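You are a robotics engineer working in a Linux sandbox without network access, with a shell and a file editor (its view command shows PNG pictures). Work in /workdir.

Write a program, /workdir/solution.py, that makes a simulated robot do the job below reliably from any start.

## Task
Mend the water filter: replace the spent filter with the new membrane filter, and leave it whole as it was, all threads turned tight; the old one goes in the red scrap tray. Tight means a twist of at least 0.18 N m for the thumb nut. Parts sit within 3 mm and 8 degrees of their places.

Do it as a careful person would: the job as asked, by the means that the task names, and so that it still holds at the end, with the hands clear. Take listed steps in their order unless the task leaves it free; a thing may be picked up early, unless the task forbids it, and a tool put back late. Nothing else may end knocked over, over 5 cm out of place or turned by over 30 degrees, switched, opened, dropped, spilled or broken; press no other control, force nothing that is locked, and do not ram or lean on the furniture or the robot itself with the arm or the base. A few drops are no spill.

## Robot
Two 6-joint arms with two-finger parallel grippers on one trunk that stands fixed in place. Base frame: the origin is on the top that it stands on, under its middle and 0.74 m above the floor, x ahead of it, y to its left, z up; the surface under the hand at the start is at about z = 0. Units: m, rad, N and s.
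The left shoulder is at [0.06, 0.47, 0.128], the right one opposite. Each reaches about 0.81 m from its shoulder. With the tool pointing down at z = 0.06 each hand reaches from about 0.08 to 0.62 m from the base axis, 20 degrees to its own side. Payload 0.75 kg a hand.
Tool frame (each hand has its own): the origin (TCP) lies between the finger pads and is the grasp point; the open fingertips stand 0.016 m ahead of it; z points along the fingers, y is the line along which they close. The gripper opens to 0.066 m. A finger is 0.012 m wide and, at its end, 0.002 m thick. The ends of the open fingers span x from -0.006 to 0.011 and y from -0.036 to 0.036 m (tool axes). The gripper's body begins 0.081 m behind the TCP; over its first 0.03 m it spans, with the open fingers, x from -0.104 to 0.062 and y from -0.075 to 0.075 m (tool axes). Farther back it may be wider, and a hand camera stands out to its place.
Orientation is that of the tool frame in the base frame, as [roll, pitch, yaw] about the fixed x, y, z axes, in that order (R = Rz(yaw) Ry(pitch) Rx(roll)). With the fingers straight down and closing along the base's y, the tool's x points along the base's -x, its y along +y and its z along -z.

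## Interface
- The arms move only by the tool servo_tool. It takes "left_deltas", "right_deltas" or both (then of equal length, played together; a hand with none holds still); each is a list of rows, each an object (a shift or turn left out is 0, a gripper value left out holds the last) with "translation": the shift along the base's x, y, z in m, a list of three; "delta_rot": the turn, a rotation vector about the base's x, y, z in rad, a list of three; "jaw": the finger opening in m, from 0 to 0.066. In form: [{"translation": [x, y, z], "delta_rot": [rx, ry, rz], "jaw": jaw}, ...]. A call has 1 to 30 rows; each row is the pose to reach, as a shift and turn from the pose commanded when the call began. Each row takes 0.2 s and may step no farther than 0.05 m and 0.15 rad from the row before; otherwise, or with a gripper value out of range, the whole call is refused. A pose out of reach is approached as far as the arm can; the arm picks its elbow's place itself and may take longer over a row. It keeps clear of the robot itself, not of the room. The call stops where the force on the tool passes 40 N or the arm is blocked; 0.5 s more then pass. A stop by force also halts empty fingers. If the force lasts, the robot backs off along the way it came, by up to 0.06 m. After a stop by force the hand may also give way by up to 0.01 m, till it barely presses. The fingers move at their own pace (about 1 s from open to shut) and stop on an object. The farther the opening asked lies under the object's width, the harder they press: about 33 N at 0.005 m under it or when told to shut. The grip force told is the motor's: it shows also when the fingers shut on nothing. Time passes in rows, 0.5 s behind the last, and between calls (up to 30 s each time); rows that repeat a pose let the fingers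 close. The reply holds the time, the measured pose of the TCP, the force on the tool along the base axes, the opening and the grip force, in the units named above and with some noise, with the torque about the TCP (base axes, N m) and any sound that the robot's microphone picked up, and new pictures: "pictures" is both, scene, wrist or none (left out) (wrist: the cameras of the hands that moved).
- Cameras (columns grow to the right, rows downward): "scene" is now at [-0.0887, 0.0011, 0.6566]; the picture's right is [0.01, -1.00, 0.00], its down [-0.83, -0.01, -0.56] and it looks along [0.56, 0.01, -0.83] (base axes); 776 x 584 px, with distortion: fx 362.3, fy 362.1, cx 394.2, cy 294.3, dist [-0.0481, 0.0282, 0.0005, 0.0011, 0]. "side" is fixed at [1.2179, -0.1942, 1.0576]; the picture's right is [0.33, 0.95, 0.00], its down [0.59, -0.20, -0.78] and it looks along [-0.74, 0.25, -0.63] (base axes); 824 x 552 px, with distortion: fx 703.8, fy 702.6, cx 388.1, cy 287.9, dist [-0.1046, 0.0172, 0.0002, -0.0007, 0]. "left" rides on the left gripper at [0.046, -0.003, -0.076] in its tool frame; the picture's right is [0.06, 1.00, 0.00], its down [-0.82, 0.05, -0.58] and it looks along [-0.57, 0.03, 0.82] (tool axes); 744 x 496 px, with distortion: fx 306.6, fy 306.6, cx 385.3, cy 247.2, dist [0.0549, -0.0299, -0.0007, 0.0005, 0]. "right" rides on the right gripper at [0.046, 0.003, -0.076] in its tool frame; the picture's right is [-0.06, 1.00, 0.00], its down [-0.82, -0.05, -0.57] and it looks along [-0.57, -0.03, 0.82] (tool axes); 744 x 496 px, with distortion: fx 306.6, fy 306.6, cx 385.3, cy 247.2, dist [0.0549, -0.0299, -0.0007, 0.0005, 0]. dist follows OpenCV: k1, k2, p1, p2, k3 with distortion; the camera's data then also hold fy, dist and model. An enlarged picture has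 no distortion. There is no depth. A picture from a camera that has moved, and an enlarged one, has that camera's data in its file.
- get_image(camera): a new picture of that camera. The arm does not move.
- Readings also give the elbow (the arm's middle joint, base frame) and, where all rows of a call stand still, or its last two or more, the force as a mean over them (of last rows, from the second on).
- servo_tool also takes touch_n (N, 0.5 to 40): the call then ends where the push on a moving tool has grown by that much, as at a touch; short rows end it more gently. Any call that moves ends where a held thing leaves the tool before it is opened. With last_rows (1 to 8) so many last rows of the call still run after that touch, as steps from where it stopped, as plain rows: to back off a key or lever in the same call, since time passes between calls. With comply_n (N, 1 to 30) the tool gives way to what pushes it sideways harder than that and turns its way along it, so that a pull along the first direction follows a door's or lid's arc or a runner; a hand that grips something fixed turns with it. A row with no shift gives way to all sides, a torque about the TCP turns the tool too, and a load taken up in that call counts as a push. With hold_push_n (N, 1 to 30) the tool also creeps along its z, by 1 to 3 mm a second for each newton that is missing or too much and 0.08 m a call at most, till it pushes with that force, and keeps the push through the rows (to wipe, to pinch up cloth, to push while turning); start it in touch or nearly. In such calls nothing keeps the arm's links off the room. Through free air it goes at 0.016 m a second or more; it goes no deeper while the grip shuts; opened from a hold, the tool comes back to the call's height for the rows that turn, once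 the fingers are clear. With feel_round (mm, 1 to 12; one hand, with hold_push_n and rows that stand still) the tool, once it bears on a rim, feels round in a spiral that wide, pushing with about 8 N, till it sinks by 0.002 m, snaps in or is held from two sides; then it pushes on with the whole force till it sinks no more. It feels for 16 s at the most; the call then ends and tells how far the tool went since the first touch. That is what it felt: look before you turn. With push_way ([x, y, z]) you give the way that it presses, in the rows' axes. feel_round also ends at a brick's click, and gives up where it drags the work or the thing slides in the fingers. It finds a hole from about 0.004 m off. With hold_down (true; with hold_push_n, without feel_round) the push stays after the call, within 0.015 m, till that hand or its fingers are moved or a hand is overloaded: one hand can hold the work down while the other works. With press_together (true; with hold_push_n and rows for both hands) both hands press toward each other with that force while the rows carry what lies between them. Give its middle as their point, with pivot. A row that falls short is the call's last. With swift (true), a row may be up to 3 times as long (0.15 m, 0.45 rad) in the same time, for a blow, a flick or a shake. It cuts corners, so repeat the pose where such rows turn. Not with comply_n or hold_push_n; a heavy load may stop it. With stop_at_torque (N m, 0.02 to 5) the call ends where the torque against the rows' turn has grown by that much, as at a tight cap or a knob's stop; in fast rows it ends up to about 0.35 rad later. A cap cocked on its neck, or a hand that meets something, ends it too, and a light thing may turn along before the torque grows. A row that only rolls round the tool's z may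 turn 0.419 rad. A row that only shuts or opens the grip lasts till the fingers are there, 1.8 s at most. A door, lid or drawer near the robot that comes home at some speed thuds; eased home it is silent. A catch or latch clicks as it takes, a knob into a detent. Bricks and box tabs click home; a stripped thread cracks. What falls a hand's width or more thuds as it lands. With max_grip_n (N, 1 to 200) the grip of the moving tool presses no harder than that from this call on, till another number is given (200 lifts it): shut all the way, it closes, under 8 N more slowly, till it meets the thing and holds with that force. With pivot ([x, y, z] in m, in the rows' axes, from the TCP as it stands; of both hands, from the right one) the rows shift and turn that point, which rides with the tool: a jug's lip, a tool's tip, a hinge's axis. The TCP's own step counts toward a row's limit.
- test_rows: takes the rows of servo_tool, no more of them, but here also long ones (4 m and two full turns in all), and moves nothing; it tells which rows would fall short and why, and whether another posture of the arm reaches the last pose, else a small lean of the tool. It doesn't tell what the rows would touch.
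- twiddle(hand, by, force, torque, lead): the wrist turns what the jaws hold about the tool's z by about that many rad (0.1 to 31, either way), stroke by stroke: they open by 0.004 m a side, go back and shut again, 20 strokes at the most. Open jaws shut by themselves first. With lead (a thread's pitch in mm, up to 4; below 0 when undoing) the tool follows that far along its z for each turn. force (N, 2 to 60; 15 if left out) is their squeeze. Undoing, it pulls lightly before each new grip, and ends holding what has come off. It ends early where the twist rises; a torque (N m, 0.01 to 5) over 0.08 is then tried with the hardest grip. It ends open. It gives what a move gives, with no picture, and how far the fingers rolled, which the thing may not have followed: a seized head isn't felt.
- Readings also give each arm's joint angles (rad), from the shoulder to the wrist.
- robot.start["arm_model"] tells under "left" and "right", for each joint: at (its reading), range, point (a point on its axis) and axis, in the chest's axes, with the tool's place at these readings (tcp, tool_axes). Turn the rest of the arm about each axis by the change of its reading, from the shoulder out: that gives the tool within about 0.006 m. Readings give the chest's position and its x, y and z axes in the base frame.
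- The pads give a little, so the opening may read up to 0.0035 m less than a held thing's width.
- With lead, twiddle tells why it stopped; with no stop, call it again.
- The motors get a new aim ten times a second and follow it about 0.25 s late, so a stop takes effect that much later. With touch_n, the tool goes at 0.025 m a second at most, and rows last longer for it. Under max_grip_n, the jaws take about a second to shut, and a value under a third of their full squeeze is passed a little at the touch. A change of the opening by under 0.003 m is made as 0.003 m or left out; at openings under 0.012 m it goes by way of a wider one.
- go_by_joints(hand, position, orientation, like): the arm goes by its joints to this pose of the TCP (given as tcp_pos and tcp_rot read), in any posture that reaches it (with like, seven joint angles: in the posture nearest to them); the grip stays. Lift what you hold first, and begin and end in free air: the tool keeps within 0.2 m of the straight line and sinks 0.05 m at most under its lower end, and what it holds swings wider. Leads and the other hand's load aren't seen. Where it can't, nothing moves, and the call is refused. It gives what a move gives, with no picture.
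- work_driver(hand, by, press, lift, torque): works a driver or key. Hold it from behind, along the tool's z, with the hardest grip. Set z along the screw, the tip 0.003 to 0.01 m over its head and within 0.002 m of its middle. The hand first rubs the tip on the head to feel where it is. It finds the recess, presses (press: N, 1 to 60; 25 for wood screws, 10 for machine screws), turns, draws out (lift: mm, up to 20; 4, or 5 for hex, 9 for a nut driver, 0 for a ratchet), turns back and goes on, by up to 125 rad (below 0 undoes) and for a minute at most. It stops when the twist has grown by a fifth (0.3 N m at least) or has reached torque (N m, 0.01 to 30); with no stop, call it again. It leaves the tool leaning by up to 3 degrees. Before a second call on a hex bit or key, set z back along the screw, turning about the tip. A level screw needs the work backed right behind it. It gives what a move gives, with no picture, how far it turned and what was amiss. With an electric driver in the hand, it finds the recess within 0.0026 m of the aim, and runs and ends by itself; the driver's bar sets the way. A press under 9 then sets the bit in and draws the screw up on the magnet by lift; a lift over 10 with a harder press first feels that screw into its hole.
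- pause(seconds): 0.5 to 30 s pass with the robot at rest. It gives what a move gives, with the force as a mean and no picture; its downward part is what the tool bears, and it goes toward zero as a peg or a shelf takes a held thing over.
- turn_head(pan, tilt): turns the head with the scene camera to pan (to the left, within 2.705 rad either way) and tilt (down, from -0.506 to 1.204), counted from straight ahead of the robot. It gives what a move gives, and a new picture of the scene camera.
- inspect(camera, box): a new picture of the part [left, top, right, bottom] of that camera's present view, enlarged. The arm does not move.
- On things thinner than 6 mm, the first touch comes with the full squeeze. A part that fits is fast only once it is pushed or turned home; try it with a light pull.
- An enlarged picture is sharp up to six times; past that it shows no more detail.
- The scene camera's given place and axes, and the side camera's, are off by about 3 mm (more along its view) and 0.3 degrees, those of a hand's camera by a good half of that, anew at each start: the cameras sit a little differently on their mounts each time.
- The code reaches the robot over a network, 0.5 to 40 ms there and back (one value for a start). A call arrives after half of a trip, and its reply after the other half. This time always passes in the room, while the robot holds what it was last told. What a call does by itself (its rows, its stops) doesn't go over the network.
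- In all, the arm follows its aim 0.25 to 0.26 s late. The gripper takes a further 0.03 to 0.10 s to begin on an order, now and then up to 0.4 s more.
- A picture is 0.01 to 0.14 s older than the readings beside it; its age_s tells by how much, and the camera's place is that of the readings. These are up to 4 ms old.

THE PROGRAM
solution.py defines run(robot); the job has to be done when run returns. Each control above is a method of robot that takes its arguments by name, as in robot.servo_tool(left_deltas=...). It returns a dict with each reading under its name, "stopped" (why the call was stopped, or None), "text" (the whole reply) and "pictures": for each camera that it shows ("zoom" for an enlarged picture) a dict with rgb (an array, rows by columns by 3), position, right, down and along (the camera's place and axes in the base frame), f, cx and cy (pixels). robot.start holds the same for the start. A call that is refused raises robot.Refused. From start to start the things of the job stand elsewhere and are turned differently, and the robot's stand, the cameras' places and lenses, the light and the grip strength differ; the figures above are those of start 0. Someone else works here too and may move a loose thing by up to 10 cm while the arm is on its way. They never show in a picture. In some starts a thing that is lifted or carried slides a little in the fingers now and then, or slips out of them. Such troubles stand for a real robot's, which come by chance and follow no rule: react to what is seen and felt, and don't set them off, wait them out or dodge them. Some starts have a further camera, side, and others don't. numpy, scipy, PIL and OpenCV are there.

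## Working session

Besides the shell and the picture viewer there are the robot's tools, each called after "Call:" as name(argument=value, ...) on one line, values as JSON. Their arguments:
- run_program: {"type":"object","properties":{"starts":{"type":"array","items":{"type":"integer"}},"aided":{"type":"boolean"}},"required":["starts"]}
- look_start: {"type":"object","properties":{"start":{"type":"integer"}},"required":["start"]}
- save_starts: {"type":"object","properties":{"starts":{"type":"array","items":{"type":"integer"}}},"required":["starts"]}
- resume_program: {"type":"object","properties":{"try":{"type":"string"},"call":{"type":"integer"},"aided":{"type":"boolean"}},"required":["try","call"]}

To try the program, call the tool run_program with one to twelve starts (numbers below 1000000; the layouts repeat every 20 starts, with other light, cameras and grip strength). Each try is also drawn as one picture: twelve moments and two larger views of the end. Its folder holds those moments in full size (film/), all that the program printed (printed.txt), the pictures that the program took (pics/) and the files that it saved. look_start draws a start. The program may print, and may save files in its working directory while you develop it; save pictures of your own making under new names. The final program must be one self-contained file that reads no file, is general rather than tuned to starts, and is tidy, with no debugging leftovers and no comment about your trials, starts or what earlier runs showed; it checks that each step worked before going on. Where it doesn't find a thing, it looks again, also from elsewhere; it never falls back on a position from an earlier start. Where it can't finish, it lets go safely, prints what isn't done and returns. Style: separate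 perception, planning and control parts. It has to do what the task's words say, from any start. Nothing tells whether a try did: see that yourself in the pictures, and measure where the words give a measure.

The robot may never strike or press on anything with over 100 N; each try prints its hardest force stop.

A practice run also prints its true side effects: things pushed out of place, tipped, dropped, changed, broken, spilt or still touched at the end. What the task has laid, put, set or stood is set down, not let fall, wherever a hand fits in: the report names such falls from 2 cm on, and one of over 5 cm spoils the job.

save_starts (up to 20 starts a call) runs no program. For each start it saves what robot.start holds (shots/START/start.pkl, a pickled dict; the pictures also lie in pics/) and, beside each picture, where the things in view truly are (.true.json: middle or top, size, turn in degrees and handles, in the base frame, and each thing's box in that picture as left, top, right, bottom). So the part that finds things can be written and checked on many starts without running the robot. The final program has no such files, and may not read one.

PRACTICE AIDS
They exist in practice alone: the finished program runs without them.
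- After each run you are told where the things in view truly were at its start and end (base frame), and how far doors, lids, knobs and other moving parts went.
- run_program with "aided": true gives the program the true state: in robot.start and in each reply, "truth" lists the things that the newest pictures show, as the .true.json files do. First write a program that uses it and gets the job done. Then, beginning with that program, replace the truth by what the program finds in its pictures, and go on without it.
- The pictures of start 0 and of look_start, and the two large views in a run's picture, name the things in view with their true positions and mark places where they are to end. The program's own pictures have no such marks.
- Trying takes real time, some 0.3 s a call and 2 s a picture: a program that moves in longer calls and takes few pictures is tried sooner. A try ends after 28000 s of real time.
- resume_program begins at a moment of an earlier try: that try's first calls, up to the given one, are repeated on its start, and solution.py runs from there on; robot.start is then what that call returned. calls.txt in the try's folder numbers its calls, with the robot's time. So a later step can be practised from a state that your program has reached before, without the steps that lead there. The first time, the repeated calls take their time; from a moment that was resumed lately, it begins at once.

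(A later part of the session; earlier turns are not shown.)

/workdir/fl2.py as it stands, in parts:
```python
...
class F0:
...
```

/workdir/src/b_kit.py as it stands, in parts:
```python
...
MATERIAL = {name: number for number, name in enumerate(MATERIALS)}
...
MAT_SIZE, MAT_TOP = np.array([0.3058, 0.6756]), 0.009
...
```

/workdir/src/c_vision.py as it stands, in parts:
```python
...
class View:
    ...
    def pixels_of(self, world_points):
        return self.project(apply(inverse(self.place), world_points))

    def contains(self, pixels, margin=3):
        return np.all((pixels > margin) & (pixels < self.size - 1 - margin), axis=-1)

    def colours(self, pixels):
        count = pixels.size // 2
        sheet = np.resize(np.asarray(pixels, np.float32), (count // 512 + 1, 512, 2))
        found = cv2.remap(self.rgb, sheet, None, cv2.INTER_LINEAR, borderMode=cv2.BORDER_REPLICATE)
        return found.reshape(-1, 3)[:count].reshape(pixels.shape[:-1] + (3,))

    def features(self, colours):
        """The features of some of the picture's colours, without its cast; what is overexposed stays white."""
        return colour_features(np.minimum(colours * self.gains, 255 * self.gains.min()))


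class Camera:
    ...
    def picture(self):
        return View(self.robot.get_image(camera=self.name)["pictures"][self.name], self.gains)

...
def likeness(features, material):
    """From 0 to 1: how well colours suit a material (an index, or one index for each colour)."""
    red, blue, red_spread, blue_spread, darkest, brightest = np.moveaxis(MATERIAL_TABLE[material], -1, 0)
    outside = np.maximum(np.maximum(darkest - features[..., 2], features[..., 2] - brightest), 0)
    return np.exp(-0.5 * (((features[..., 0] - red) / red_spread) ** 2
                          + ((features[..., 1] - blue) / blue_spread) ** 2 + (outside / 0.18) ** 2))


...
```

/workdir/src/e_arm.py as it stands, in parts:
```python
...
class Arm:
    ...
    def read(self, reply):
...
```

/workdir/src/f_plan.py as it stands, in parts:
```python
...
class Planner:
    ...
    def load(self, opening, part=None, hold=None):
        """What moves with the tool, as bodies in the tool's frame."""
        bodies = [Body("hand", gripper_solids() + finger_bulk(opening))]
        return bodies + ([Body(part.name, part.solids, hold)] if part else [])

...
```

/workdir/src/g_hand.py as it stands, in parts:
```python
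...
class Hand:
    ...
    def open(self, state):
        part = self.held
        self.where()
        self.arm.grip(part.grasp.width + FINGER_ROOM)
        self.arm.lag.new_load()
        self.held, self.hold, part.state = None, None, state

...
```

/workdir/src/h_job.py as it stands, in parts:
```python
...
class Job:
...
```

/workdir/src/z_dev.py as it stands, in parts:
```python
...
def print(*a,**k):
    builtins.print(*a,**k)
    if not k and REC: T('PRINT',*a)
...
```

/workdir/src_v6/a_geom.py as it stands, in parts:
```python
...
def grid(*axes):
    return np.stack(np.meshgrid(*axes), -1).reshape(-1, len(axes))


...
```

```bash
cd /workdir && ls && wc -l src/*.py && cat fl3.py && cat fl2.py
```

```text
H.py
__pycache__
ba.py
build.sh
ck
dev.py
f1.py
f2.py
fl1.py
fl2.py
fl3.py
kin0.py
mc.py
mc2.py
mc3.py
mc4.py
mc5.py
mc6.py
mc7.py
mock.py
mont.py
pd1.py
pd2.py
pics
plot.py
relook.py
rl2.py
runs
shots
sl.py
solution.py
src
src_old
src_v1
src_v2
src_v3
src_v4
src_v5
src_v6
start0
t1.py
t10.py
t11.py
t12.py
t13.py
t14.py
t15.py
t16.py
t17.py
t18.py
t19.py
t2.py
t20.py
t21.py
t22.py
t23.py
t24.py
t25.py
t26.py
t27.py
t28.py
t3.py
t30.py
t31.py
t32.py
t33.py
t34.py
t4.py
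t40.py
t41.py
t42.py
t43.py
t44.py
t45.py
t46.py
t47.py
t48.py
t49.py
t5.py
t50.py
t51.py
t52.py
t53.py
t54.py
t55.py
t56.py
t57.py
t6.py
t7.py
t8.py
t9.py
v
wb1.py
wb2.py
wb3.py
   247 src/a_geom.py
   128 src/b_kit.py
   348 src/c_vision.py
   360 src/d_scene.py
   344 src/e_arm.py
   244 src/f_plan.py
   335 src/g_hand.py
   401 src/h_job.py
    11 src/i_run.py
    11 src/x_exp.py
   101 src/z_dev.py
  2530 total
exec(open('/workdir/fl2.py').read().split("files=")[0])
job=Job(F0(pickle.load(open('shots/500/start.pkl','rb')))); S=job.scene; view=job.head.picture(); print(view.gains)
S.find_board(view); print(S.board.place[:3,3],yaw_of(S.board.place)/DEG,[ (p[:2,3],yaw_of(p)/DEG) for p in S.mat_in(view)])
S.put_rack(S.board.place)
for doubt, reaches in ((0.03, (24, 12, 6)), (0.005, (6, 3))):
    freedoms = [camera_freedom(view), level_freedom([S.board], S.board.place[:3, 3], 0.005, 0.02)]
    outlines = fit([(view, S.bodies())], freedoms + [S.rack_freedom(doubt)], reaches); S.stock(S.colours_in_rack(view))
print(agreement(outlines,[S.board]),agreement(outlines,S.assembly()))
draw(view,S.bodies(),'v/a.png',scale=3,crop=(150,130,650,400))
"""first looks on all saved starts"""
exec(open('/workdir/relook.py').read().split("if __name__")[0])
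class F0:
    Refused=Exception
    def __init__(s,start): s.start=start
    def get_image(s,camera): return s.start
files=sorted(glob.glob('shots/*/start.pkl'))+sorted(glob.glob('ck/*.start'))
for f in files[int(sys.argv[1])::2]:
    job=Job(F0(pickle.load(open(f,'rb')))); S=job.scene; out=[]
    try: view=job.survey()
    except Trouble: print(f,'SURVEY FAILED',flush=True); continue
    S.tray.place=S.board.place@pose((0,-RING_Y,MAT_TOP)); ok=S.find(view,S.tray); out.append('tray %s %s'%(ok,fmt((S.tray.centre-S.board.place[:3,3])[:2])))
    for h in job.hands.values():
        pre=h.arm.pose; h.calibrate(); out.append('%s %s %.2f/%d rack %.2f %s'%(h.side[0],'cal' if not np.allclose(h.mount,h.told_mount) else 'NOCAL',*agreement(h.outlines,S.bodies()),agreement(h.outlines,S.assembly())[0],fmt(difference(h.arm.pose,pre)[3:],1/DEG)))
    print(f,*out,flush=True)
```

```bash
cd /workdir && cat src/d_scene.py
```

```text
# ======================================================================================
# Perception: the scene, with where each thing is believed to be
# ======================================================================================

FITTED, LOOSE, HELD, LOST = "fitted", "loose", "held", "lost"
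STANDING = np.eye(4)
SIDES = {"left": 1, "right": -1}

# Where a part is pinched, above its underside, and how wide it is there; how much deeper the middle
# of the pads goes; and whether it is a level pipe there, which can also be taken from the side
Grasp = collections.namedtuple("Grasp", "height width depth pipe", defaults=(0.0, False))
# The height at which a part begins to enter its seat, how far to the side it may then be,
# and how far from its middle its two openings are
Entry = collections.namedtuple("Entry", "height play span")


class Part(Body):
    """A thing that can move. 'seat' is its place in the rack's frame. 'rests' are the ways it
    can lie on a flat top, each with the turn after which it looks the same (0: any turn).
    'lay_by' is the spot, in the rack's frame, near which it is best put aside."""

    def __init__(self, name, solids, material, rests, seat=None, grasp=None, entry=None, lay_by=None):
        super().__init__(name, solids)
        self.material, self.rests, self.seat = material, rests, seat
        self.grasp, self.entry, self.lay_by = grasp, entry, lay_by
        self.state = LOST if seat is None else FITTED
        self.points = self.skin()
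        low, high = self.points.min(0), self.points.max(0)
        self.middle, self.size = (low + high) / 2, float(np.median(high - low))
        self.round = rests[0][1] == 0

    @property
    def centre(self):
        return apply(self.place, self.middle)

    @property
    def tilt(self):
        return angle_between(self.place[:3, 2], EZ)

    @property
    def stands(self):
        return self.tilt < 20 * DEG

    def level(self, way):
        """The height of the opening that is the last to get anywhere on the way up (1) or down (-1)."""
        return self.place[2, 3] - way * abs(self.place[2, 1]) * self.entry.span

    def stand_in(self, place):
        """A twin of the part at a place where it is going to be."""
        twin = copy.copy(self)
        twin.place = place
        return twin

    def core(self):
        """Some points just under the surface where that has the part's own colour, and its normals there."""
        points = np.vstack([solid.skin() for solid in self.solids if solid.material == self.material])
        low, high = self.solids[0].label or (np.inf, np.inf)
        points = points[(points[:, 2] < low) | (points[:, 2] > high)]
        points = points[np.random.default_rng(0).permutation(len(points))[:100]]
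        body = Body(self.name, self.solids)
        normals = unit(np.array([body.distance(points + MM * axis) - body.distance(points - MM * axis)
                                 for axis in np.eye(3)]).T)
        return points - 2 * MM * normals, normals


def on_its_side(axis, height):
    return pose((0, 0, height), turn(axis * np.pi / 2))


def new_filter(name, colour, seat=None, lay_by=(-0.08, 0.17, 0)):
    rests = [(STANDING, 0), (on_its_side(EY, FILTER_RADIUS), 2 * np.pi)]
    return Part(name, filter_solids(colour), colour, rests, seat, Grasp(0.138, 2 * NIPPLE_RADIUS),
                Entry(BASE_TOP, 2 * MM, 0), lay_by)


def level_freedom(members, position, shift, spin=0.0):
    return Freedom(members, pose(position), [shift, shift, 0, 0, 0, spin])


def camera_freedom(view):
    """A fixed camera may be a little off its told place."""
    spread, error = np.repeat([3 * MM, 0.3 * DEG], 3), inverse(view.told) @ view.place
    freedom = Freedom([view], view.place, spread)
    freedom.moved = np.r_[error[:3, 3], turn_vector(error[:3, :3])] / spread
    return freedom


class Scene:
    def __init__(self):
        self.board = Body("board", board_solids())
        self.rack = Body("rack", rack_solids())
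        self.tray = Part("scrap tray", tray_solids(), "red", [(STANDING, np.pi)])
        self.fresh = new_filter("new filter", FRESH, lay_by=(-0.065, -0.30, 0))
        self.bar = Part("clamp bar", bar_solids(), "steel", [(STANDING, np.pi)], pose((0, 0, BAR_Z)),
                        Grasp(0.0085, BAR_SIZE[0]), Entry(STUD_TOP, 1.2 * MM, STUD_Y), (-0.12, -0.035, 0))
        self.studs, self.nuts, self.links = {}, {}, {}
        for side, sign in SIDES.items():
            self.studs[side] = Part(f"{side} stud", stud_solids(), "screw", [(STANDING, 0)],
                                    pose((0, sign * STUD_Y, BAR_Z)))
            self.nuts[side] = Part(f"{side} thumb nut", nut_solids(), "black",
                                   [(STANDING, 0), (on_its_side(EY, NUT_RADIUS), np.pi)],
                                   pose((0, sign * STUD_Y, NUT_Z)), Grasp(0.0115, 2 * NUT_RADIUS),
                                   Entry(STUD_TOP, 1.3 * MM, 0), (0.03, sign * 0.41, 0))
            self.links[side] = Part(f"{side} pipe link", link_solids(), "white",
                                    [(STANDING, np.pi), (on_its_side(EY, 0.0125), 2 * np.pi)],
                                    pose((0, sign * PITCH, LINK_Z)), Grasp(PIPE_Z, 2 * PIPE_RADIUS, 0.0076, True),
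                                    Entry(FOOT_Z + FILTER_HEIGHT, 1.3 * MM, PITCH / 2), (-0.13, sign * 0.23 - 0.035, 0))
        self.filters = [new_filter("spent filter" if colour == SPENT else f"{colour} filter", colour, np.eye(4))
                        for colour in FITTED_COLOURS]
        self.spent = self.filters[FITTED_COLOURS.index(SPENT)]
        self.parts = [self.tray, self.fresh, self.bar, *self.filters,
                      *self.studs.values(), *self.nuts.values(), *self.links.values()]
        self.stock(FITTED_COLOURS)
        for part in self.assembly()[1:]:
            part.place = self.seat_of(part)
        self.rack_doubt = 3 * MM
        self.label_votes = np.zeros(180)
        self.arms = []

    def stock(self, colours):
        """Gives the filters their slots, from left to right."""
        self.filters.sort(key=lambda part: colours.index(part.material))
        for part, y in zip(self.filters, SLOT_YS):
            part.seat = pose((0, y, FOOT_Z))
            part.place = self.seat_of(part)
        self.fresh.seat = self.spent.seat

    def put_rack(self, place):
        step = place @ inverse(self.rack.place)
        for body in self.assembly():
            body.place = tidied(step @ body.place)

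    def seat_of(self, part):
        return self.rack.place @ part.seat

    def assembly(self):
        return [self.rack] + [part for part in self.parts if part.state == FITTED]

    def bodies(self, without=()):
        things = [self.board, self.rack] + [part for part in self.parts if part.state != LOST]
        return [thing for thing in things if thing not in without]

    def screens(self, without=None):
        """The robot's hands and the foot of its mast, which hide what is behind them."""
        return [Body("mast", mast_foot_solids())] + [Body("hand", gripper_solids() + finger_solids(arm.width), arm.pose)
                                                     for arm in self.arms if arm is not without]

    def loose(self):
        return [part for part in self.parts if part.state == LOOSE]

    def ring(self):
        return Body("ring", self.board.solids[-1:], self.board.place)

    def in_slots(self):
        """The filters that are in the rack, from left to right."""
        return [self.fresh if part is self.spent and self.fresh.state == FITTED else part for part in self.filters]

    def mat_margin(self, points):
        """How far points lie inside the mat's edge."""
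        return np.min(MAT_SIZE / 2 - np.abs(apply(inverse(self.board.place), points)[..., :2]), axis=-1)

    def rack_freedom(self, doubt):
        return level_freedom(self.assembly(), self.rack.place[:3, 3], doubt, doubt / STUD_Y)

    def engaged(self, part):
        """Whether a part is on or in its seat, with all its openings."""
        return norm((part.place - self.seat_of(part))[:2, 3]) < 5 * MM and part.level(-1) < part.entry.height - 2 * MM

    def has_room(self, part):
        """Whether a loose part is clear of the other things; the board's ring and the tray are hollow."""
        others = self.bodies([part, self.board, self.tray] + [self.spent] * (part is self.tray))
        return all(body.distance(apply(part.place, part.points)).min() > -4 * MM for body in others)

    def in_tray(self, part):
        return bool(np.all(np.abs(apply(inverse(self.tray.place), part.centre)[:2]) < np.array(TRAY_SIZE[:2]) / 2))

    def mat_in(self, view):
        """Rough places of the board's blue mat in a picture of the whole table; either end of it may be hidden."""
        cells = grid(np.arange(0.0, 0.8, 0.004), np.arange(-0.7, 0.7, 0.004), [MAT_TOP]).reshape(350, 200, 3)
        pixels = view.pixels_of(cells)
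        blue = (likeness(view.features(view.colours(pixels)), MATERIAL["mat"]) > 0.1) & view.contains(pixels)
        blue = cv2.morphologyEx(blue.astype(np.uint8), cv2.MORPH_OPEN, np.ones((4, 4)))
        count, labels, sizes, _ = cv2.connectedComponentsWithStats(cv2.dilate(blue, np.ones((5, 5))))
        if count < 2:
            return []
        patch = cells[(labels == 1 + np.argmax(sizes[1:, -1])) & (blue > 0)]
        (x, y), sides, angle = cv2.minAreaRect(patch[:, :2].astype(np.float32))
        middle = upright((x, y, 0), wrapped(4 * angle * DEG) / 4)
        return [middle @ pose(EY * end * (MAT_SIZE[1] - max(sides)) / 2) for end in (0, 1, -1)]

    def find_board(self, view):
        """Puts the board where it fits a picture of the whole table best: near its last place, or on the blue."""
        trials = []
        for self.board.place in [self.board.place] + self.mat_in(view):
            view.place = view.told
            freedoms = [camera_freedom(view), level_freedom([self.board], self.board.place[:3, 3], 0.02, 0.05)]
            count = agreement(fit([(view, [self.board])], freedoms, (24, 12, 6)), [self.board])[1]
            trials.append((count, Layout([view, self.board])))
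        max(trials, key=lambda trial: trial[0])[1].restore()

    def survey(self, view):
        """Finds the board and the rack in a picture of the whole table, and tells whether it did."""
        before = Layout([self.board] + self.assembly())
        self.find_board(view)
        board, eye = self.board.place, view.place
        for spot in sorted(grid(*[np.arange(-3, 4) * 0.04] * 2, [0]), key=norm):
            self.board.place, view.place = board, eye
            self.put_rack(board @ pose(spot))
            for doubt, reaches in ((0.03, (24, 12, 6)), (0.005, (6, 3))):
                freedoms = [camera_freedom(view), level_freedom([self.board], board[:3, 3], 0.005, 0.02)]
                outlines = fit([(view, self.bodies())], freedoms + [self.rack_freedom(doubt)], reaches)
                if self.spent.state == FITTED:
                    self.stock(self.colours_in_rack(view))
            if agreement(outlines, [self.board])[0] > 0.35 and agreement(outlines, self.assembly())[0] > 0.5:
                self.rack_doubt = 3 * MM
                return True
        before.restore()
        return False

    def register(self, view):
        """Corrects the place of a fixed camera by what it shows, and gives the outlines in it."""
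        return fit([(view, self.bodies())], [camera_freedom(view)], (12, 6, 3))

    def colours_in_rack(self, view):
        angle, z = grid(np.arange(24) * np.pi / 12, [0.024, 0.030, 0.106, 0.112]).T
        ring = np.c_[FILTER_RADIUS * np.cos(angle), FILTER_RADIUS * np.sin(angle), z]
        suits = []
        for part in self.filters:
            features, shown = shown_colours(view, self.bodies(), apply(part.place, ring))
            suits.append([likeness(features[shown], MATERIAL[colour]).sum() for colour in FITTED_COLOURS])
        return [FITTED_COLOURS[index] for index in linear_sum_assignment(suits, maximize=True)[1]]

    def candidates(self, evidence, part, around, reach, count):
        """Resting places of a part, within reach of a point, at which its colour shows; best first."""
        step = max(min(part.size / 5, 0.012), reach / 45)
        span = np.arange(-reach, reach + step, step)
        spots = grid(around[0] + span, around[1] + span, [0.0])
        spots = spots[apply(inverse(self.board.place), spots)[:, 0] < MAT_SIZE[0] / 2 + 0.03]
        spots[:, 2] = MAT_TOP * (self.mat_margin(spots) > 0)
        found = []
        points, normals = part.core()
        for rest, period in part.rests:
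            for yaw in np.arange(-period / 2, period / 2 + 0.01, 15 * DEG):
                place = upright((0, 0, 0), yaw) @ rest
                place = shifted(place, -apply(place, part.middle) * (1, 1, 0))
                score = evidence.score(spots[:, None] + apply(place, points), normals @ place[:3, :3].T, part.size)
                for _ in range(3):
                    best = np.argmax(score)
                    found.append((score[best], shifted(place, spots[best]), spots[best], id(rest)))
                    score[norm(spots - spots[best]) < part.size] = -1
        chosen = []
        for trial in sorted(found, key=lambda trial: -trial[0]):
            if trial[0] > 0.04 and all(norm(trial[2] - c[2]) > part.size or trial[3] != c[3] for c in chosen):
                chosen.append(trial)
        return [trial[1] for trial in chosen[:count]]

    def find(self, view, part):
        """Searches a picture for a part: in its seat, near its last place and all over the table.
        Tells whether it is there."""
        bodies = self.bodies([part]) + self.screens() + [part]
        evidence = Evidence(view, bodies[:-1], part.material)
        trials = [(place, LOOSE) for around, reach in ((part.centre, 0.15), (self.board.place[:3, 3], 0.45))
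                  for place in self.candidates(evidence, part, around, reach, 4)]
        if part.seat is not None and not any(other.seat is part.seat for other in self.assembly()[1:]):
            trials.append((self.seat_of(part), FITTED))
        best = (0.0, part.place, part.state)
        for part.place, state in trials:
            scale = view.focal[0] / norm(part.centre - view.place[:3, 3])
            for doubt in (0.012, 0.006):
                freedom = level_freedom([part], part.centre, doubt, 12 * doubt)
                if state == FITTED:
                    freedom = Freedom([part], part.place, [0.5 * MM, 0.5 * MM, doubt / 2, 0, 0, 0])
                sweep(view, bodies, freedom, min(2.5 * doubt * scale, 50), [part])
            share, count = agreement(fit([(view, bodies)], [freedom], (6, 3), [part]), [part])
            framed = view.contains(view.pixels_of(apply(part.place, part.points))).mean() > 0.8
            if share > 0.62 and count >= 12 and framed and (state == FITTED or self.has_room(part)):
                best = max(best, (share * count ** 0.3, part.place, state), key=lambda trial: trial[0])
        score, part.place, part.state = best
        return score > 0

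    def read_label(self, view):
        """Adds what a picture shows of the new filter's label, and turns the filter's frame so that
        the label faces its -x. Tells how uncertain that turn still is."""
        angles = np.arange(180) * 2 * DEG
        z, angle = grid(np.linspace(*LABEL_HEIGHTS, 9)[1:-1], angles).T
        out = np.c_[np.cos(angle), np.sin(angle), 0 * z]
        points = apply(self.fresh.place, out * FILTER_RADIUS + np.outer(z, EZ))
        features, shown = shown_colours(view, self.bodies() + self.screens(), points)
        eye = apply(inverse(self.fresh.place), view.place[:3, 3]) * (1, 1, 0)
        facing = np.clip(np.sum(unit(eye - out * FILTER_RADIUS) * out, axis=1) - 0.3, 0, 0.5)
        yellow = np.clip((features[:, 0] - features[:, 1] - 0.25) / 0.3, 0, 1)
        sharpness = view.focal[0] / norm(self.fresh.centre - view.place[:3, 3]) / 500
        self.label_votes += np.mean(((1 - 2 * yellow) * facing * shown).reshape(180, -1), axis=1) * sharpness
        label = np.where(np.abs(wrapped(angles - np.pi)) < LABEL_HALF_ANGLE, 1.0, -1.0)
        scores = np.array([np.roll(label, shift) @ self.label_votes for shift in range(180)])
        best = int(np.argmax(scores))
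        self.fresh.place = self.fresh.place @ upright((0, 0, 0), angles[best])
        self.label_votes = np.roll(self.label_votes, -best)
        return float(np.abs(wrapped(angles[scores > scores[best] - 0.6] - angles[best])).max())


Fit = collections.namedtuple("Fit", "count share rack_share outlines layout cover surprising")


class Sighting:
    """The search for where a hand was when it took a picture. 'riders' move with it, the fingers first;
    'doubt' is the covariance of its expected pose; free() gives the freedoms of parts that may be a little off."""

    def __init__(self, scene, view, bodies, riders, doubt, free):
        self.scene, self.view, self.bodies, self.free = scene, view, bodies, free
        self.fingers, self.riders = riders[0], [view] + riders
        self.fixed = [body for body in bodies if body not in riders]
        self.spread = 1.5 * np.linalg.cholesky(doubt)
        self.expected = Layout([view] + bodies)
        self.best = None

    def move_hand(self, step):
        for rider in self.riders:
            rider.place = tidied(step @ rider.place)

    def refine(self, spread, rack_doubt, surprising=False):
        """Fits everything from where it now is, and keeps the result if it is clearly the best so far."""
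        scene, hand = self.scene, Freedom(self.riders, pose(self.fingers.place[:3, 3]), spread)
        reaches = (24, 12, 6, 3) if norm(hand.spread[:3]).max() > 2 * MM else (12, 6, 3)
        outlines = fit([(self.view, self.bodies)], [hand, scene.rack_freedom(rack_doubt), *self.free()], reaches)
        share, count = agreement(outlines, self.fixed)
        if self.best is None or count > 1.05 * self.best.count + 10:
            rack_hits = on_edges(outlines, scene.assembly())
            self.best = Fit(count, share, rack_hits.mean() if len(rack_hits) > 40 else 1.0, outlines,
                            Layout([self.view] + self.bodies), hand.cover, surprising)

    def near_expected(self, widening):
        self.expected.restore()
        spin = widening * norm(self.spread[3:]).max()
        if spin > 0.8 * DEG:
            self.move_hand(coarse_turn(self.view, self.bodies, min(2.5 * spin, 9 * DEG)) @ inverse(self.view.place))
        self.refine(widening * self.spread, widening * self.scene.rack_doubt, widening > 1)

    def guesses(self):
        """Tries one guess after the other. The rack's long edges tell little about a shift along it."""
        yield self.near_expected(1)
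        self.best.layout.restore()
        sweep(self.view, self.bodies, self.scene.rack_freedom(2.5 * MM), 20, self.scene.assembly())
        yield self.refine(self.spread, 0.5 * MM)
        yield self.near_expected(3)
        self.best.layout.restore()
        tool = self.fingers.place
        for distance in np.array([6, -6, 12, -12, 18, -18]) * MM:
            self.expected.restore()
            self.move_hand(shifted(tool, self.scene.rack.place[:3, 1] * distance) @ inverse(self.fingers.place))
            yield self.refine(np.repeat([4 * MM, 1 * DEG], 3), self.scene.rack_doubt, surprising=True)

    def search(self):
        """Puts all things where the picture shows them and gives that fit; None if it is not as expected."""
        for _ in self.guesses():
            if self.best.share > 0.5 and self.best.rack_share > 0.7:
                break
        believed = self.best.share > 0.5 and self.best.count > 50
        (self.best.layout if believed else self.expected).restore()
        return self.best if believed else None
```

View /workdir/v/a.png

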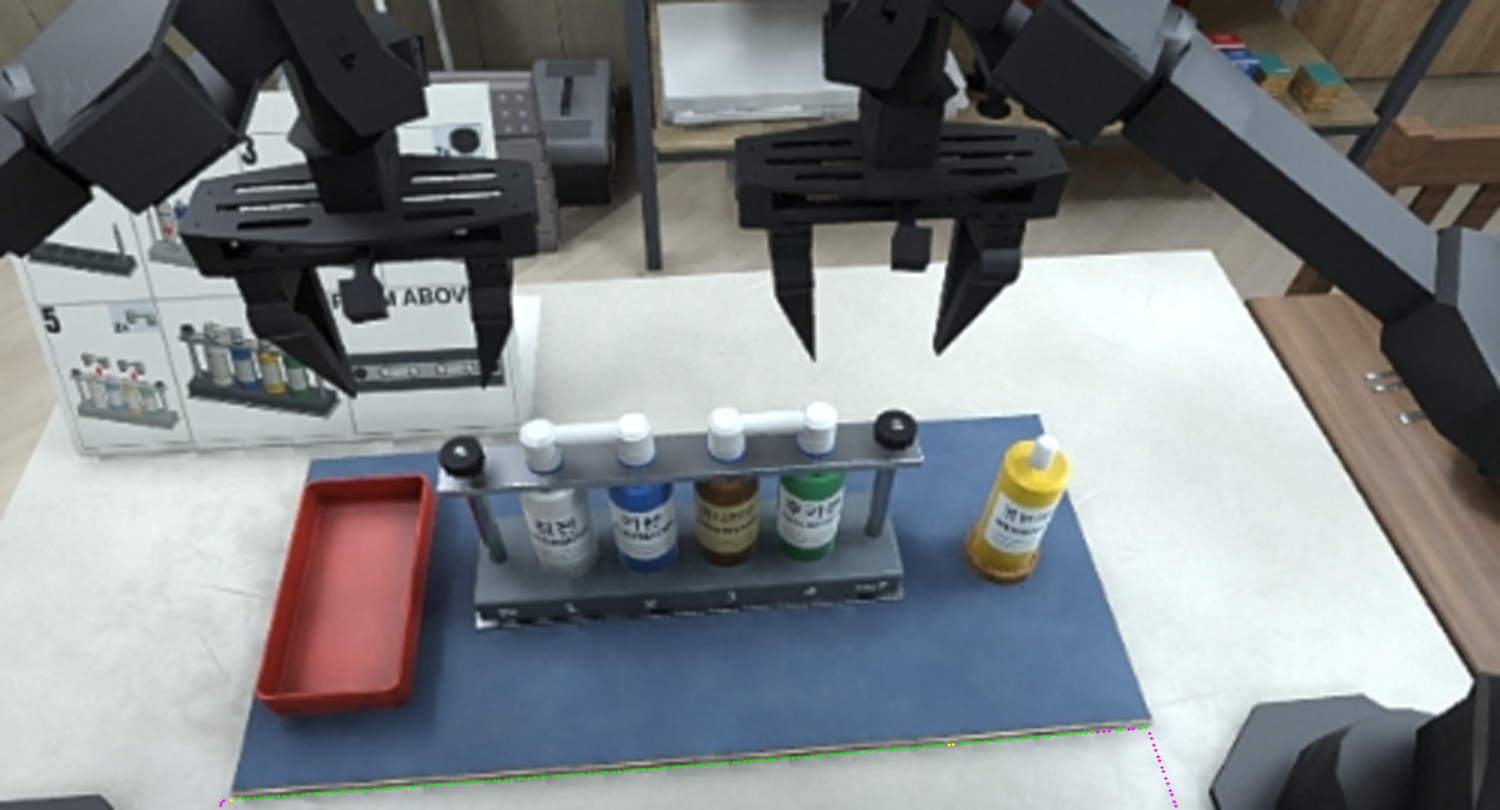

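```bash
cd /workdir && export OMP_NUM_THREADS=1 && cat > fl4.py <<'E'
exec(open('/workdir/fl2.py').read().split("files=")[0])
job=Job(F0(pickle.load(open('shots/500/start.pkl','rb')))); S=job.scene; view=job.head.picture(); print(view.gains)
cells = grid(np.arange(0.0, 0.8, 0.004), np.arange(-0.7, 0.7, 0.004), [MAT_TOP]).reshape(350, 200, 3)
pixels = view.pixels_of(cells)
L=likeness(view.features(view.colours(pixels)), MATERIAL["mat"])*view.contains(pixels)
im=np.hstack([np.clip(view.colours(pixels),0,255).astype(np.uint8)[...,::-1] if view.colours(pixels).max()>2 else (view.colours(pixels)*255).astype(np.uint8)[...,::-1], np.repeat((L*255).astype(np.uint8)[...,None],3,2), np.repeat(((L>0.1)*255).astype(np.uint8)[...,None],3,2)])
cv2.imwrite('v/a.png',cv2.resize(im,None,fx=2,fy=2,interpolation=cv2.INTER_NEAREST))
print(MATERIAL["mat"], view.features(view.colours(view.pixels_of(np.array([[0.25,0,0.005],[0.26,-0.1,0.005]])))))
E
python3 fl4.py; cat src/c_vision.py
```

```text
[0.94 1.   1.09]
3 [[-0.3   0.35  4.88]
 [-0.28  0.33  4.89]]

# ======================================================================================
# Perception: pictures, and fitting the solids' outlines to them
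# ======================================================================================

class View:
    """A picture with its lens and its white balance. Points and rays are in the camera's frame."""

    def __init__(self, picture, gains):
        self.rgb = np.ascontiguousarray(picture["rgb"]).astype(np.float32)
        self.gains = gains
        self.size = np.array(self.rgb.shape[1::-1])
        self.focal = np.array([picture["f"], picture.get("fy") or picture["f"]], float)
        self.centre = np.array([picture["cx"], picture["cy"]], float) - 0.5
        self.bend = np.array(picture["dist"], float) if picture.get("dist") is not None else np.zeros(5)
        axes = np.array([picture["right"], picture["down"], picture["along"]], float).T
        self.told = pose(picture["position"], Rotation.from_matrix(axes).as_matrix())
        self.place = self.told.copy()

    def distorted(self, flat):
        k1, k2, p1, p2, k3 = self.bend
        x, y = flat[..., 0], flat[..., 1]
        r2 = np.minimum(x * x + y * y, 2.6)
        radial = 1 + r2 * (k1 + r2 * (k2 + r2 * k3))
        return np.stack([x * radial + 2 * p1 * x * y + p2 * (r2 + 2 * x * x),
                         y * radial + p1 * (r2 + 2 * y * y) + 2 * p2 * x * y], axis=-1)

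    def project(self, points):
        flat = points[..., :2] / np.maximum(points[..., 2:], 1e-4)
        return self.distorted(flat) * self.focal + self.centre

    def rays(self, pixels):
        bent = (np.asarray(pixels, float) - self.centre) / self.focal
        flat = bent
        for _ in range(6 if self.bend.any() else 0):
            flat = flat + bent - self.distorted(flat)
        return unit(np.concatenate([flat, np.ones_like(flat[..., :1])], axis=-1))

    def pixels_of(self, world_points):
        return self.project(apply(inverse(self.place), world_points))

    def contains(self, pixels, margin=3):
        return np.all((pixels > margin) & (pixels < self.size - 1 - margin), axis=-1)

    def colours(self, pixels):
        count = pixels.size // 2
        sheet = np.resize(np.asarray(pixels, np.float32), (count // 512 + 1, 512, 2))
        found = cv2.remap(self.rgb, sheet, None, cv2.INTER_LINEAR, borderMode=cv2.BORDER_REPLICATE)
        return found.reshape(-1, 3)[:count].reshape(pixels.shape[:-1] + (3,))

    def features(self, colours):
        """The features of some of the picture's colours, without its cast; what is overexposed stays white."""
        return colour_features(np.minimum(colours * self.gains, 255 * self.gains.min()))


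class Camera:
    def __init__(self, robot, name):
        self.robot, self.name = robot, name
        first = robot.start["pictures"][name]
        self.gains = white_balance(first["rgb"])
        self.first_place = View(first, self.gains).told

    def picture(self):
        return View(self.robot.get_image(camera=self.name)["pictures"][self.name], self.gains)

    def enlarged(self, box):
        return View(self.robot.inspect(camera=self.name, box=box)["pictures"]["zoom"], self.gains)


def colour_features(rgb):
    """Redness, blueness and brightness, all on a log scale."""
    logs = np.log(np.asarray(rgb, np.float32) + 12)
    return np.stack([logs[..., 0] - logs[..., 1], logs[..., 2] - logs[..., 1], logs.max(-1)], axis=-1)


def white_balance(rgb):
    """The gains that take a camera's colour cast out, by a picture that shows the table and the mat."""
    colours = cv2.resize(np.asarray(rgb), None, fx=0.25, fy=0.25, interpolation=cv2.INTER_AREA).reshape(-1, 3)
    features = colour_features(colours[colours.max(axis=1) < 250])
    tints = [features[features[:, 2] > darkest, :2] - usual for usual, darkest in PLAIN_COLOURS]
    tint = np.zeros(2)
    for spread in np.geomspace(0.1, 0.03, 8):
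        weights = [np.exp(-0.5 * (norm(each - tint) / spread) ** 2) for each in tints]
        tint = np.mean([(weight @ each + tint) / (weight.sum() + 1) for weight, each in zip(weights, tints)], axis=0)
    return np.exp(-1.07 * np.array([tint[0], 0, tint[1]], np.float32))


def likeness(features, material):
    """From 0 to 1: how well colours suit a material (an index, or one index for each colour)."""
    red, blue, red_spread, blue_spread, darkest, brightest = np.moveaxis(MATERIAL_TABLE[material], -1, 0)
    outside = np.maximum(np.maximum(darkest - features[..., 2], features[..., 2] - brightest), 0)
    return np.exp(-0.5 * (((features[..., 0] - red) / red_spread) ** 2
                          + ((features[..., 1] - blue) / blue_spread) ** 2 + (outside / 0.18) ** 2))


def cast(view, bodies, rays):
    """For each ray: the distance to the first solid, its material and the number of its body."""
    depth = np.full(len(rays), np.inf)
    material = np.full(len(rays), MATERIAL["unknown"])
    owner = np.full(len(rays), -1)
    for number, body in enumerate(bodies):
        camera = inverse(body.place) @ view.place
        eye, local = camera[:3, 3], rays @ camera[:3, :3].T
        for solid in body.solids:
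            offset = solid.middle - eye
            near = np.flatnonzero(offset @ offset - np.maximum(local @ offset, 0) ** 2 <= solid.radius ** 2)
            if len(near):
                reach = solid.hit(eye, local[near])
                closer = reach < depth[near]
                near = near[closer]
                depth[near], material[near], owner[near] = reach[closer], MATERIAL[solid.material], number
                if solid.label:
                    height = eye[2] + depth[near] * local[near, 2]
                    material[near[(height > solid.label[0]) & (height < solid.label[1])]] = MATERIAL["unknown"]
    return depth, material, owner


class Outline:
    """The points of the bodies' edges (or of 'only' some) that a view shows between two materials."""

    def __init__(self, view, bodies, spacing=4.0, only=None):
        points, steps, owners, solids = [], [], [], []
        for number, body in enumerate(bodies):
            eye = apply(inverse(body.place), view.place[:3, 3])
            for index, solid in enumerate(body.solids if only is None or body in only else []):
                local, step = solid.edges(eye)
                points.append(local)
                steps.append(step)
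                owners.append(np.full(len(local), number))
                solids.append(np.full(len(local), index))
        self.view, self.bodies = view, bodies
        self.points, self.owner, self.solid = np.vstack(points), np.concatenate(owners), np.concatenate(solids)
        seen = self.in_camera()
        pixels = view.project(seen)
        along = view.project(self.in_camera(self.points + np.vstack(steps))) - pixels
        length = norm(along) * (view.contains(pixels) & (seen[:, 2] > 0.4 * norm(seen)))
        keep = np.flatnonzero(np.diff(np.floor(np.cumsum(length) / spacing), prepend=0) > 0)
        normal = unit(along[keep]) @ np.array([[0, 1], [-1, 0]])
        probes = pixels[keep, None] + normal[:, None] * np.array([-2.4, -0.6, 0, 0.6, 2.4])[:, None]
        depth, material, _ = (a.reshape(-1, 5) for a in cast(view, bodies, view.rays(probes.reshape(-1, 2))))
        clear = ((depth[:, 2] > norm(seen[keep]) - 0.6 * MM) & (material[:, 1] != material[:, 3])
                 & (material[:, 0] == material[:, 1]) & (material[:, 3] == material[:, 4])
                 & np.all(material != MATERIAL["hidden"], axis=1))
        self.index = keep = keep[clear]
        self.points, self.owner, self.solid = self.points[keep], self.owner[keep], self.solid[keep]
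        self.pixels, self.normal, self.sides = pixels[keep], normal[clear], material[clear][:, [0, 4]]

    def in_camera(self, points=None):
        points = self.points if points is None else points
        frames = np.array([inverse(self.view.place) @ body.place for body in self.bodies])[self.owner]
        return np.einsum("nij,nj->ni", frames[:, :3, :3], points) + frames[:, :3, 3]

    def offsets(self):
        """How far each point has moved along its normal since the outline was made, in pixels."""
        return np.sum((self.view.project(self.in_camera()) - self.pixels) * self.normal, axis=1)

    def search(self, reach, keep=3):
        """Finds the likeliest steps of colour across each edge, within so many pixels."""
        pad = 5
        half = int(2 * reach) + pad
        across = np.arange(-half, half + 1) * 0.5
        line = self.pixels[:, None] + self.normal[:, None] * across[:, None]
        aside = self.normal[:, None, ::-1] * (1, -1)
        profile = sum(self.view.colours(line + k * aside) for k in (-1, 0, 1)) / 3
        slope = norm(profile[:, pad + 1:-pad + 3] + profile[:, pad:-pad + 2]
                     - profile[:, pad - 2:-pad] - profile[:, pad - 3:-pad - 1]) / 2
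        before, middle, after = slope[:, :-2], slope[:, 1:-1], slope[:, 2:]
        features = self.view.features(profile)
        suits = (np.sqrt(likeness(features[:, 1:-2 * pad + 1], self.sides[:, :1]) + 0.002)
                 * np.sqrt(likeness(features[:, 2 * pad - 1:-1], self.sides[:, 1:]) + 0.002))
        score = suits * middle ** 2 / (middle ** 2 + 18 ** 2)
        score *= (middle >= before) & (middle > after) & self.view.contains(line[:, pad:-pad], 1)
        where = across[pad:-pad] + 0.25 * (before - after) / np.minimum(before - 2 * middle + after, -1e-6)
        best = np.argsort(-score, axis=1)[:, :keep]
        self.found, self.score = np.take_along_axis(where, best, 1), np.take_along_axis(score, best, 1)

    def match(self, blur):
        """For each point the miss to its likeliest step, in pixels, and how sure that is (0 to 1)."""
        miss = self.found - self.offsets()[:, None]
        weight = self.score / (1 + (miss / (2 * blur)) ** 2) ** 2
        best = np.argmax(weight, axis=1)[:, None]
        return np.take_along_axis(miss, best, 1)[:, 0], np.take_along_axis(weight, best, 1)[:, 0]

    def gradients(self):
        """The points in the world, and the change of their offsets with a shift of them."""
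        seen = self.in_camera()
        base = self.view.project(seen)
        slopes = [np.sum((self.view.project(seen + 1e-5 * axis) - base) * self.normal, axis=1) / 1e-5
                  for axis in np.eye(3)]
        return apply(self.view.place, seen), np.array(slopes).T @ self.view.place[:3, :3].T


class Freedom:
    """Views and bodies that may move as one, about a frame. 'spread' is how far, along and about its axes:
    six deviations, or the root of their covariance. Steps are counted in spreads."""

    def __init__(self, members, frame, spread):
        self.members = members
        self.frame = frame.copy()
        self.spread = np.diag(spread) if np.ndim(spread) == 1 else spread
        self.moved = np.zeros(6)
        self.cover = self.spread @ self.spread.T

    def move(self, step):
        shift, spin = np.split(self.spread @ step, 2)
        after = tidied(self.frame @ pose(shift, turn(spin)))
        for member in self.members:
            member.place = tidied(after @ inverse(self.frame) @ member.place)
        self.frame = after
        self.moved += step

    def columns(self, outline, points, slopes):
        sign = np.array([body in self.members for body in outline.bodies], float)[outline.owner]
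        sign -= outline.view in self.members
        axes = self.frame[:3, :3]
        return sign[:, None] * np.c_[slopes @ axes, np.cross(points - self.frame[:3, 3], slopes) @ axes] @ self.spread


class Layout:
    """Where some views and bodies are, so that they can be put back there."""

    def __init__(self, things):
        self.places = [(thing, thing.place) for thing in things]

    def restore(self):
        for thing, place in self.places:
            thing.place = place


def sweep(view, bodies, freedom, reach, only=None):
    """Tries many steps within a freedom's spread at once, and makes the one that meets most edges."""
    outline = Outline(view, bodies, 4.0, only)
    if len(outline.points):
        outline.search(reach, keep=4)
        steps = np.random.default_rng(0).normal(size=(1500, 6)) * np.linspace(0, 1.3, 1500)[:, None]
        offsets = steps @ freedom.columns(outline, *outline.gradients()).T
        met = outline.score / (1 + ((outline.found - offsets[..., None]) / (1 + reach / 12)) ** 2)
        freedom.move(steps[np.argmax(met.max(axis=2).sum(axis=1))])


def fit(sights, freedoms, reaches=(12, 4), only=None):
    """Moves the freedoms till the outlines lie on the edges of the pictures; sights are (view, bodies)."""
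    outlines = []
    for reach in reaches:
        outlines = [Outline(view, bodies, 4.0 if reach < 6 else 6.0, only) for view, bodies in sights]
        outlines = [outline for outline in outlines if len(outline.points)]
        for outline in outlines:
            outline.search(reach)
        for blur in np.geomspace(reach / 2, max(reach / 10, 0.4), 6):
            matrix, pull = np.eye(6 * len(freedoms)), -np.concatenate([freedom.moved for freedom in freedoms])
            for outline in outlines:
                miss, weight = outline.match(blur)
                points, slopes = outline.gradients()
                rows = np.hstack([freedom.columns(outline, points, slopes) for freedom in freedoms])
                weighted = rows.T * weight / (3 * blur) ** 2
                matrix += weighted @ rows
                pull += weighted @ miss
            cover = np.linalg.inv(matrix)
            for number, freedom in enumerate(freedoms):
                own = slice(6 * number, 6 * number + 6)
                freedom.move(cover[own] @ pull)
                freedom.cover = freedom.spread @ cover[own, own] @ freedom.spread.T
    return outlines


def on_edges(outlines, bodies):
    """For each point of the bodies' outlines, whether it lies on a fitting edge."""
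    hits = [np.zeros(0, bool)]
    for outline in outlines:
        miss, weight = outline.match(0.8)
        mine = np.array([body in bodies for body in outline.bodies])[outline.owner]
        hits.append(((np.abs(miss) < 1.2) & (weight > 0.1))[mine])
    return np.concatenate(hits)


def agreement(outlines, bodies):
    """The share of the bodies' outline that lies on fitting edges, and the number of such points."""
    hits = on_edges(outlines, bodies)
    return (float(hits.mean()) if len(hits) else 0.0), int(hits.sum())


def coarse_turn(view, bodies, reach):
    """The view's place, turned by up to so many radians till the colours lie where the bodies put them."""
    rays = view.rays(grid(np.arange(6, view.size[0], 12.0), np.arange(6, view.size[1], 12.0)))
    _, material, _ = cast(view, bodies, rays)
    known = material > MATERIAL["hidden"]
    rays, material = rays[known], material[known]
    small = cv2.resize(view.rgb, None, fx=0.25, fy=0.25, interpolation=cv2.INTER_AREA)
    features = view.features(small)
    maps = np.array([likeness(features, m) for m in range(len(MATERIALS))])
    maps = (maps + 0.03) / (maps.mean(axis=(1, 2), keepdims=True) + 0.03)
    maps = np.log(maps) * (likeness(features, MATERIAL["black"]) < 0.5)
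    maps = np.pad(maps, ((0, 0), (1, 1), (1, 1)))
    best, span = np.zeros(3), reach
    while span > 0.25 * DEG:
        steps = np.linspace(-span, span, 7)
        trials = best + grid(steps, steps, steps)
        cells = view.project(rays @ Rotation.from_rotvec(trials).as_matrix()) / 4 + 1.125
        columns = np.clip(cells[..., 0].astype(int), 0, maps.shape[2] - 1)
        rows = np.clip(cells[..., 1].astype(int), 0, maps.shape[1] - 1)
        best, span = trials[np.argmax(maps[material, rows, columns].sum(axis=1))], span * 0.4
    return view.place @ pose(rotation=turn(best))


def unlike_table(features, material):
    """From 0 to 1: how well colours stand out as a material's from the pale table, as this picture shows that."""
    told = MATERIAL_TABLE[MATERIAL["table"], :2]
    pale = np.minimum(3 * likeness(features, MATERIAL["table"]), 1)
    table = np.median(features[pale > 0.9, :2], axis=0) if np.mean(pale > 0.9) > 0.15 else told
    way = MATERIAL_TABLE[material, :2] - told
    return 1 - pale * np.clip(1.3 - 2 * (features[..., :2] - table) @ way / (way @ way), 0, 1)


class Evidence:
    """Where a picture shows a material that the known bodies do not account for."""

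    CELL = 3

    def __init__(self, view, bodies, material):
        small = cv2.resize(view.rgb, tuple(view.size // self.CELL), interpolation=cv2.INTER_AREA)
        self.view, self.scale = view, view.size / small.shape[1::-1]
        cells = grid(np.arange(small.shape[1]), np.arange(small.shape[0]))
        depth, known, _ = cast(view, bodies, view.rays((cells + 0.5) * self.scale - 0.5))
        self.depth, known = depth.reshape(small.shape[:2]), known.reshape(small.shape[:2])
        features, sought = view.features(small), MATERIAL[material]
        self.wanted = np.minimum(3 * likeness(features, sought), 1) * unlike_table(features, sought)
        self.odds = self.wanted - likeness(features, known) * (known > MATERIAL["table"]) * self.wanted

    def score(self, points, normals, size):
        """How well sets of surface points (the last two axes) lie in a patch of that material, about so large."""
        facing = np.sum((self.view.place[:3, 3] - points) * normals, axis=-1) > 0
        seen = apply(inverse(self.view.place), points)
        pixels = self.view.project(seen)
        window = int(3 * size / np.median(norm(seen)) * self.view.focal[0] / self.CELL) + 3
        odds = self.odds - 0.7 * cv2.blur(self.wanted, (window, window))
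        column, row = np.moveaxis(np.clip(pixels / self.scale, 0, np.array(odds.shape[::-1]) - 1).astype(int), -1, 0)
        shown = self.view.contains(pixels) & (seen[..., 2] > 0) & (self.depth[row, column] > norm(seen) - 8 * MM)
        return np.sum(odds[row, column] * shown * facing, axis=-1) / (1 + np.sum(facing, axis=-1))


def shown_colours(view, bodies, points):
    """The colour features at points of the bodies' surfaces, and which of them the view shows."""
    seen = apply(inverse(view.place), points)
    pixels = view.project(seen)
    shown = view.contains(pixels) & (seen[:, 2] > 0) & (cast(view, bodies, unit(seen))[0] > norm(seen) - 2 * MM)
    return view.features(view.colours(pixels)), shown
```

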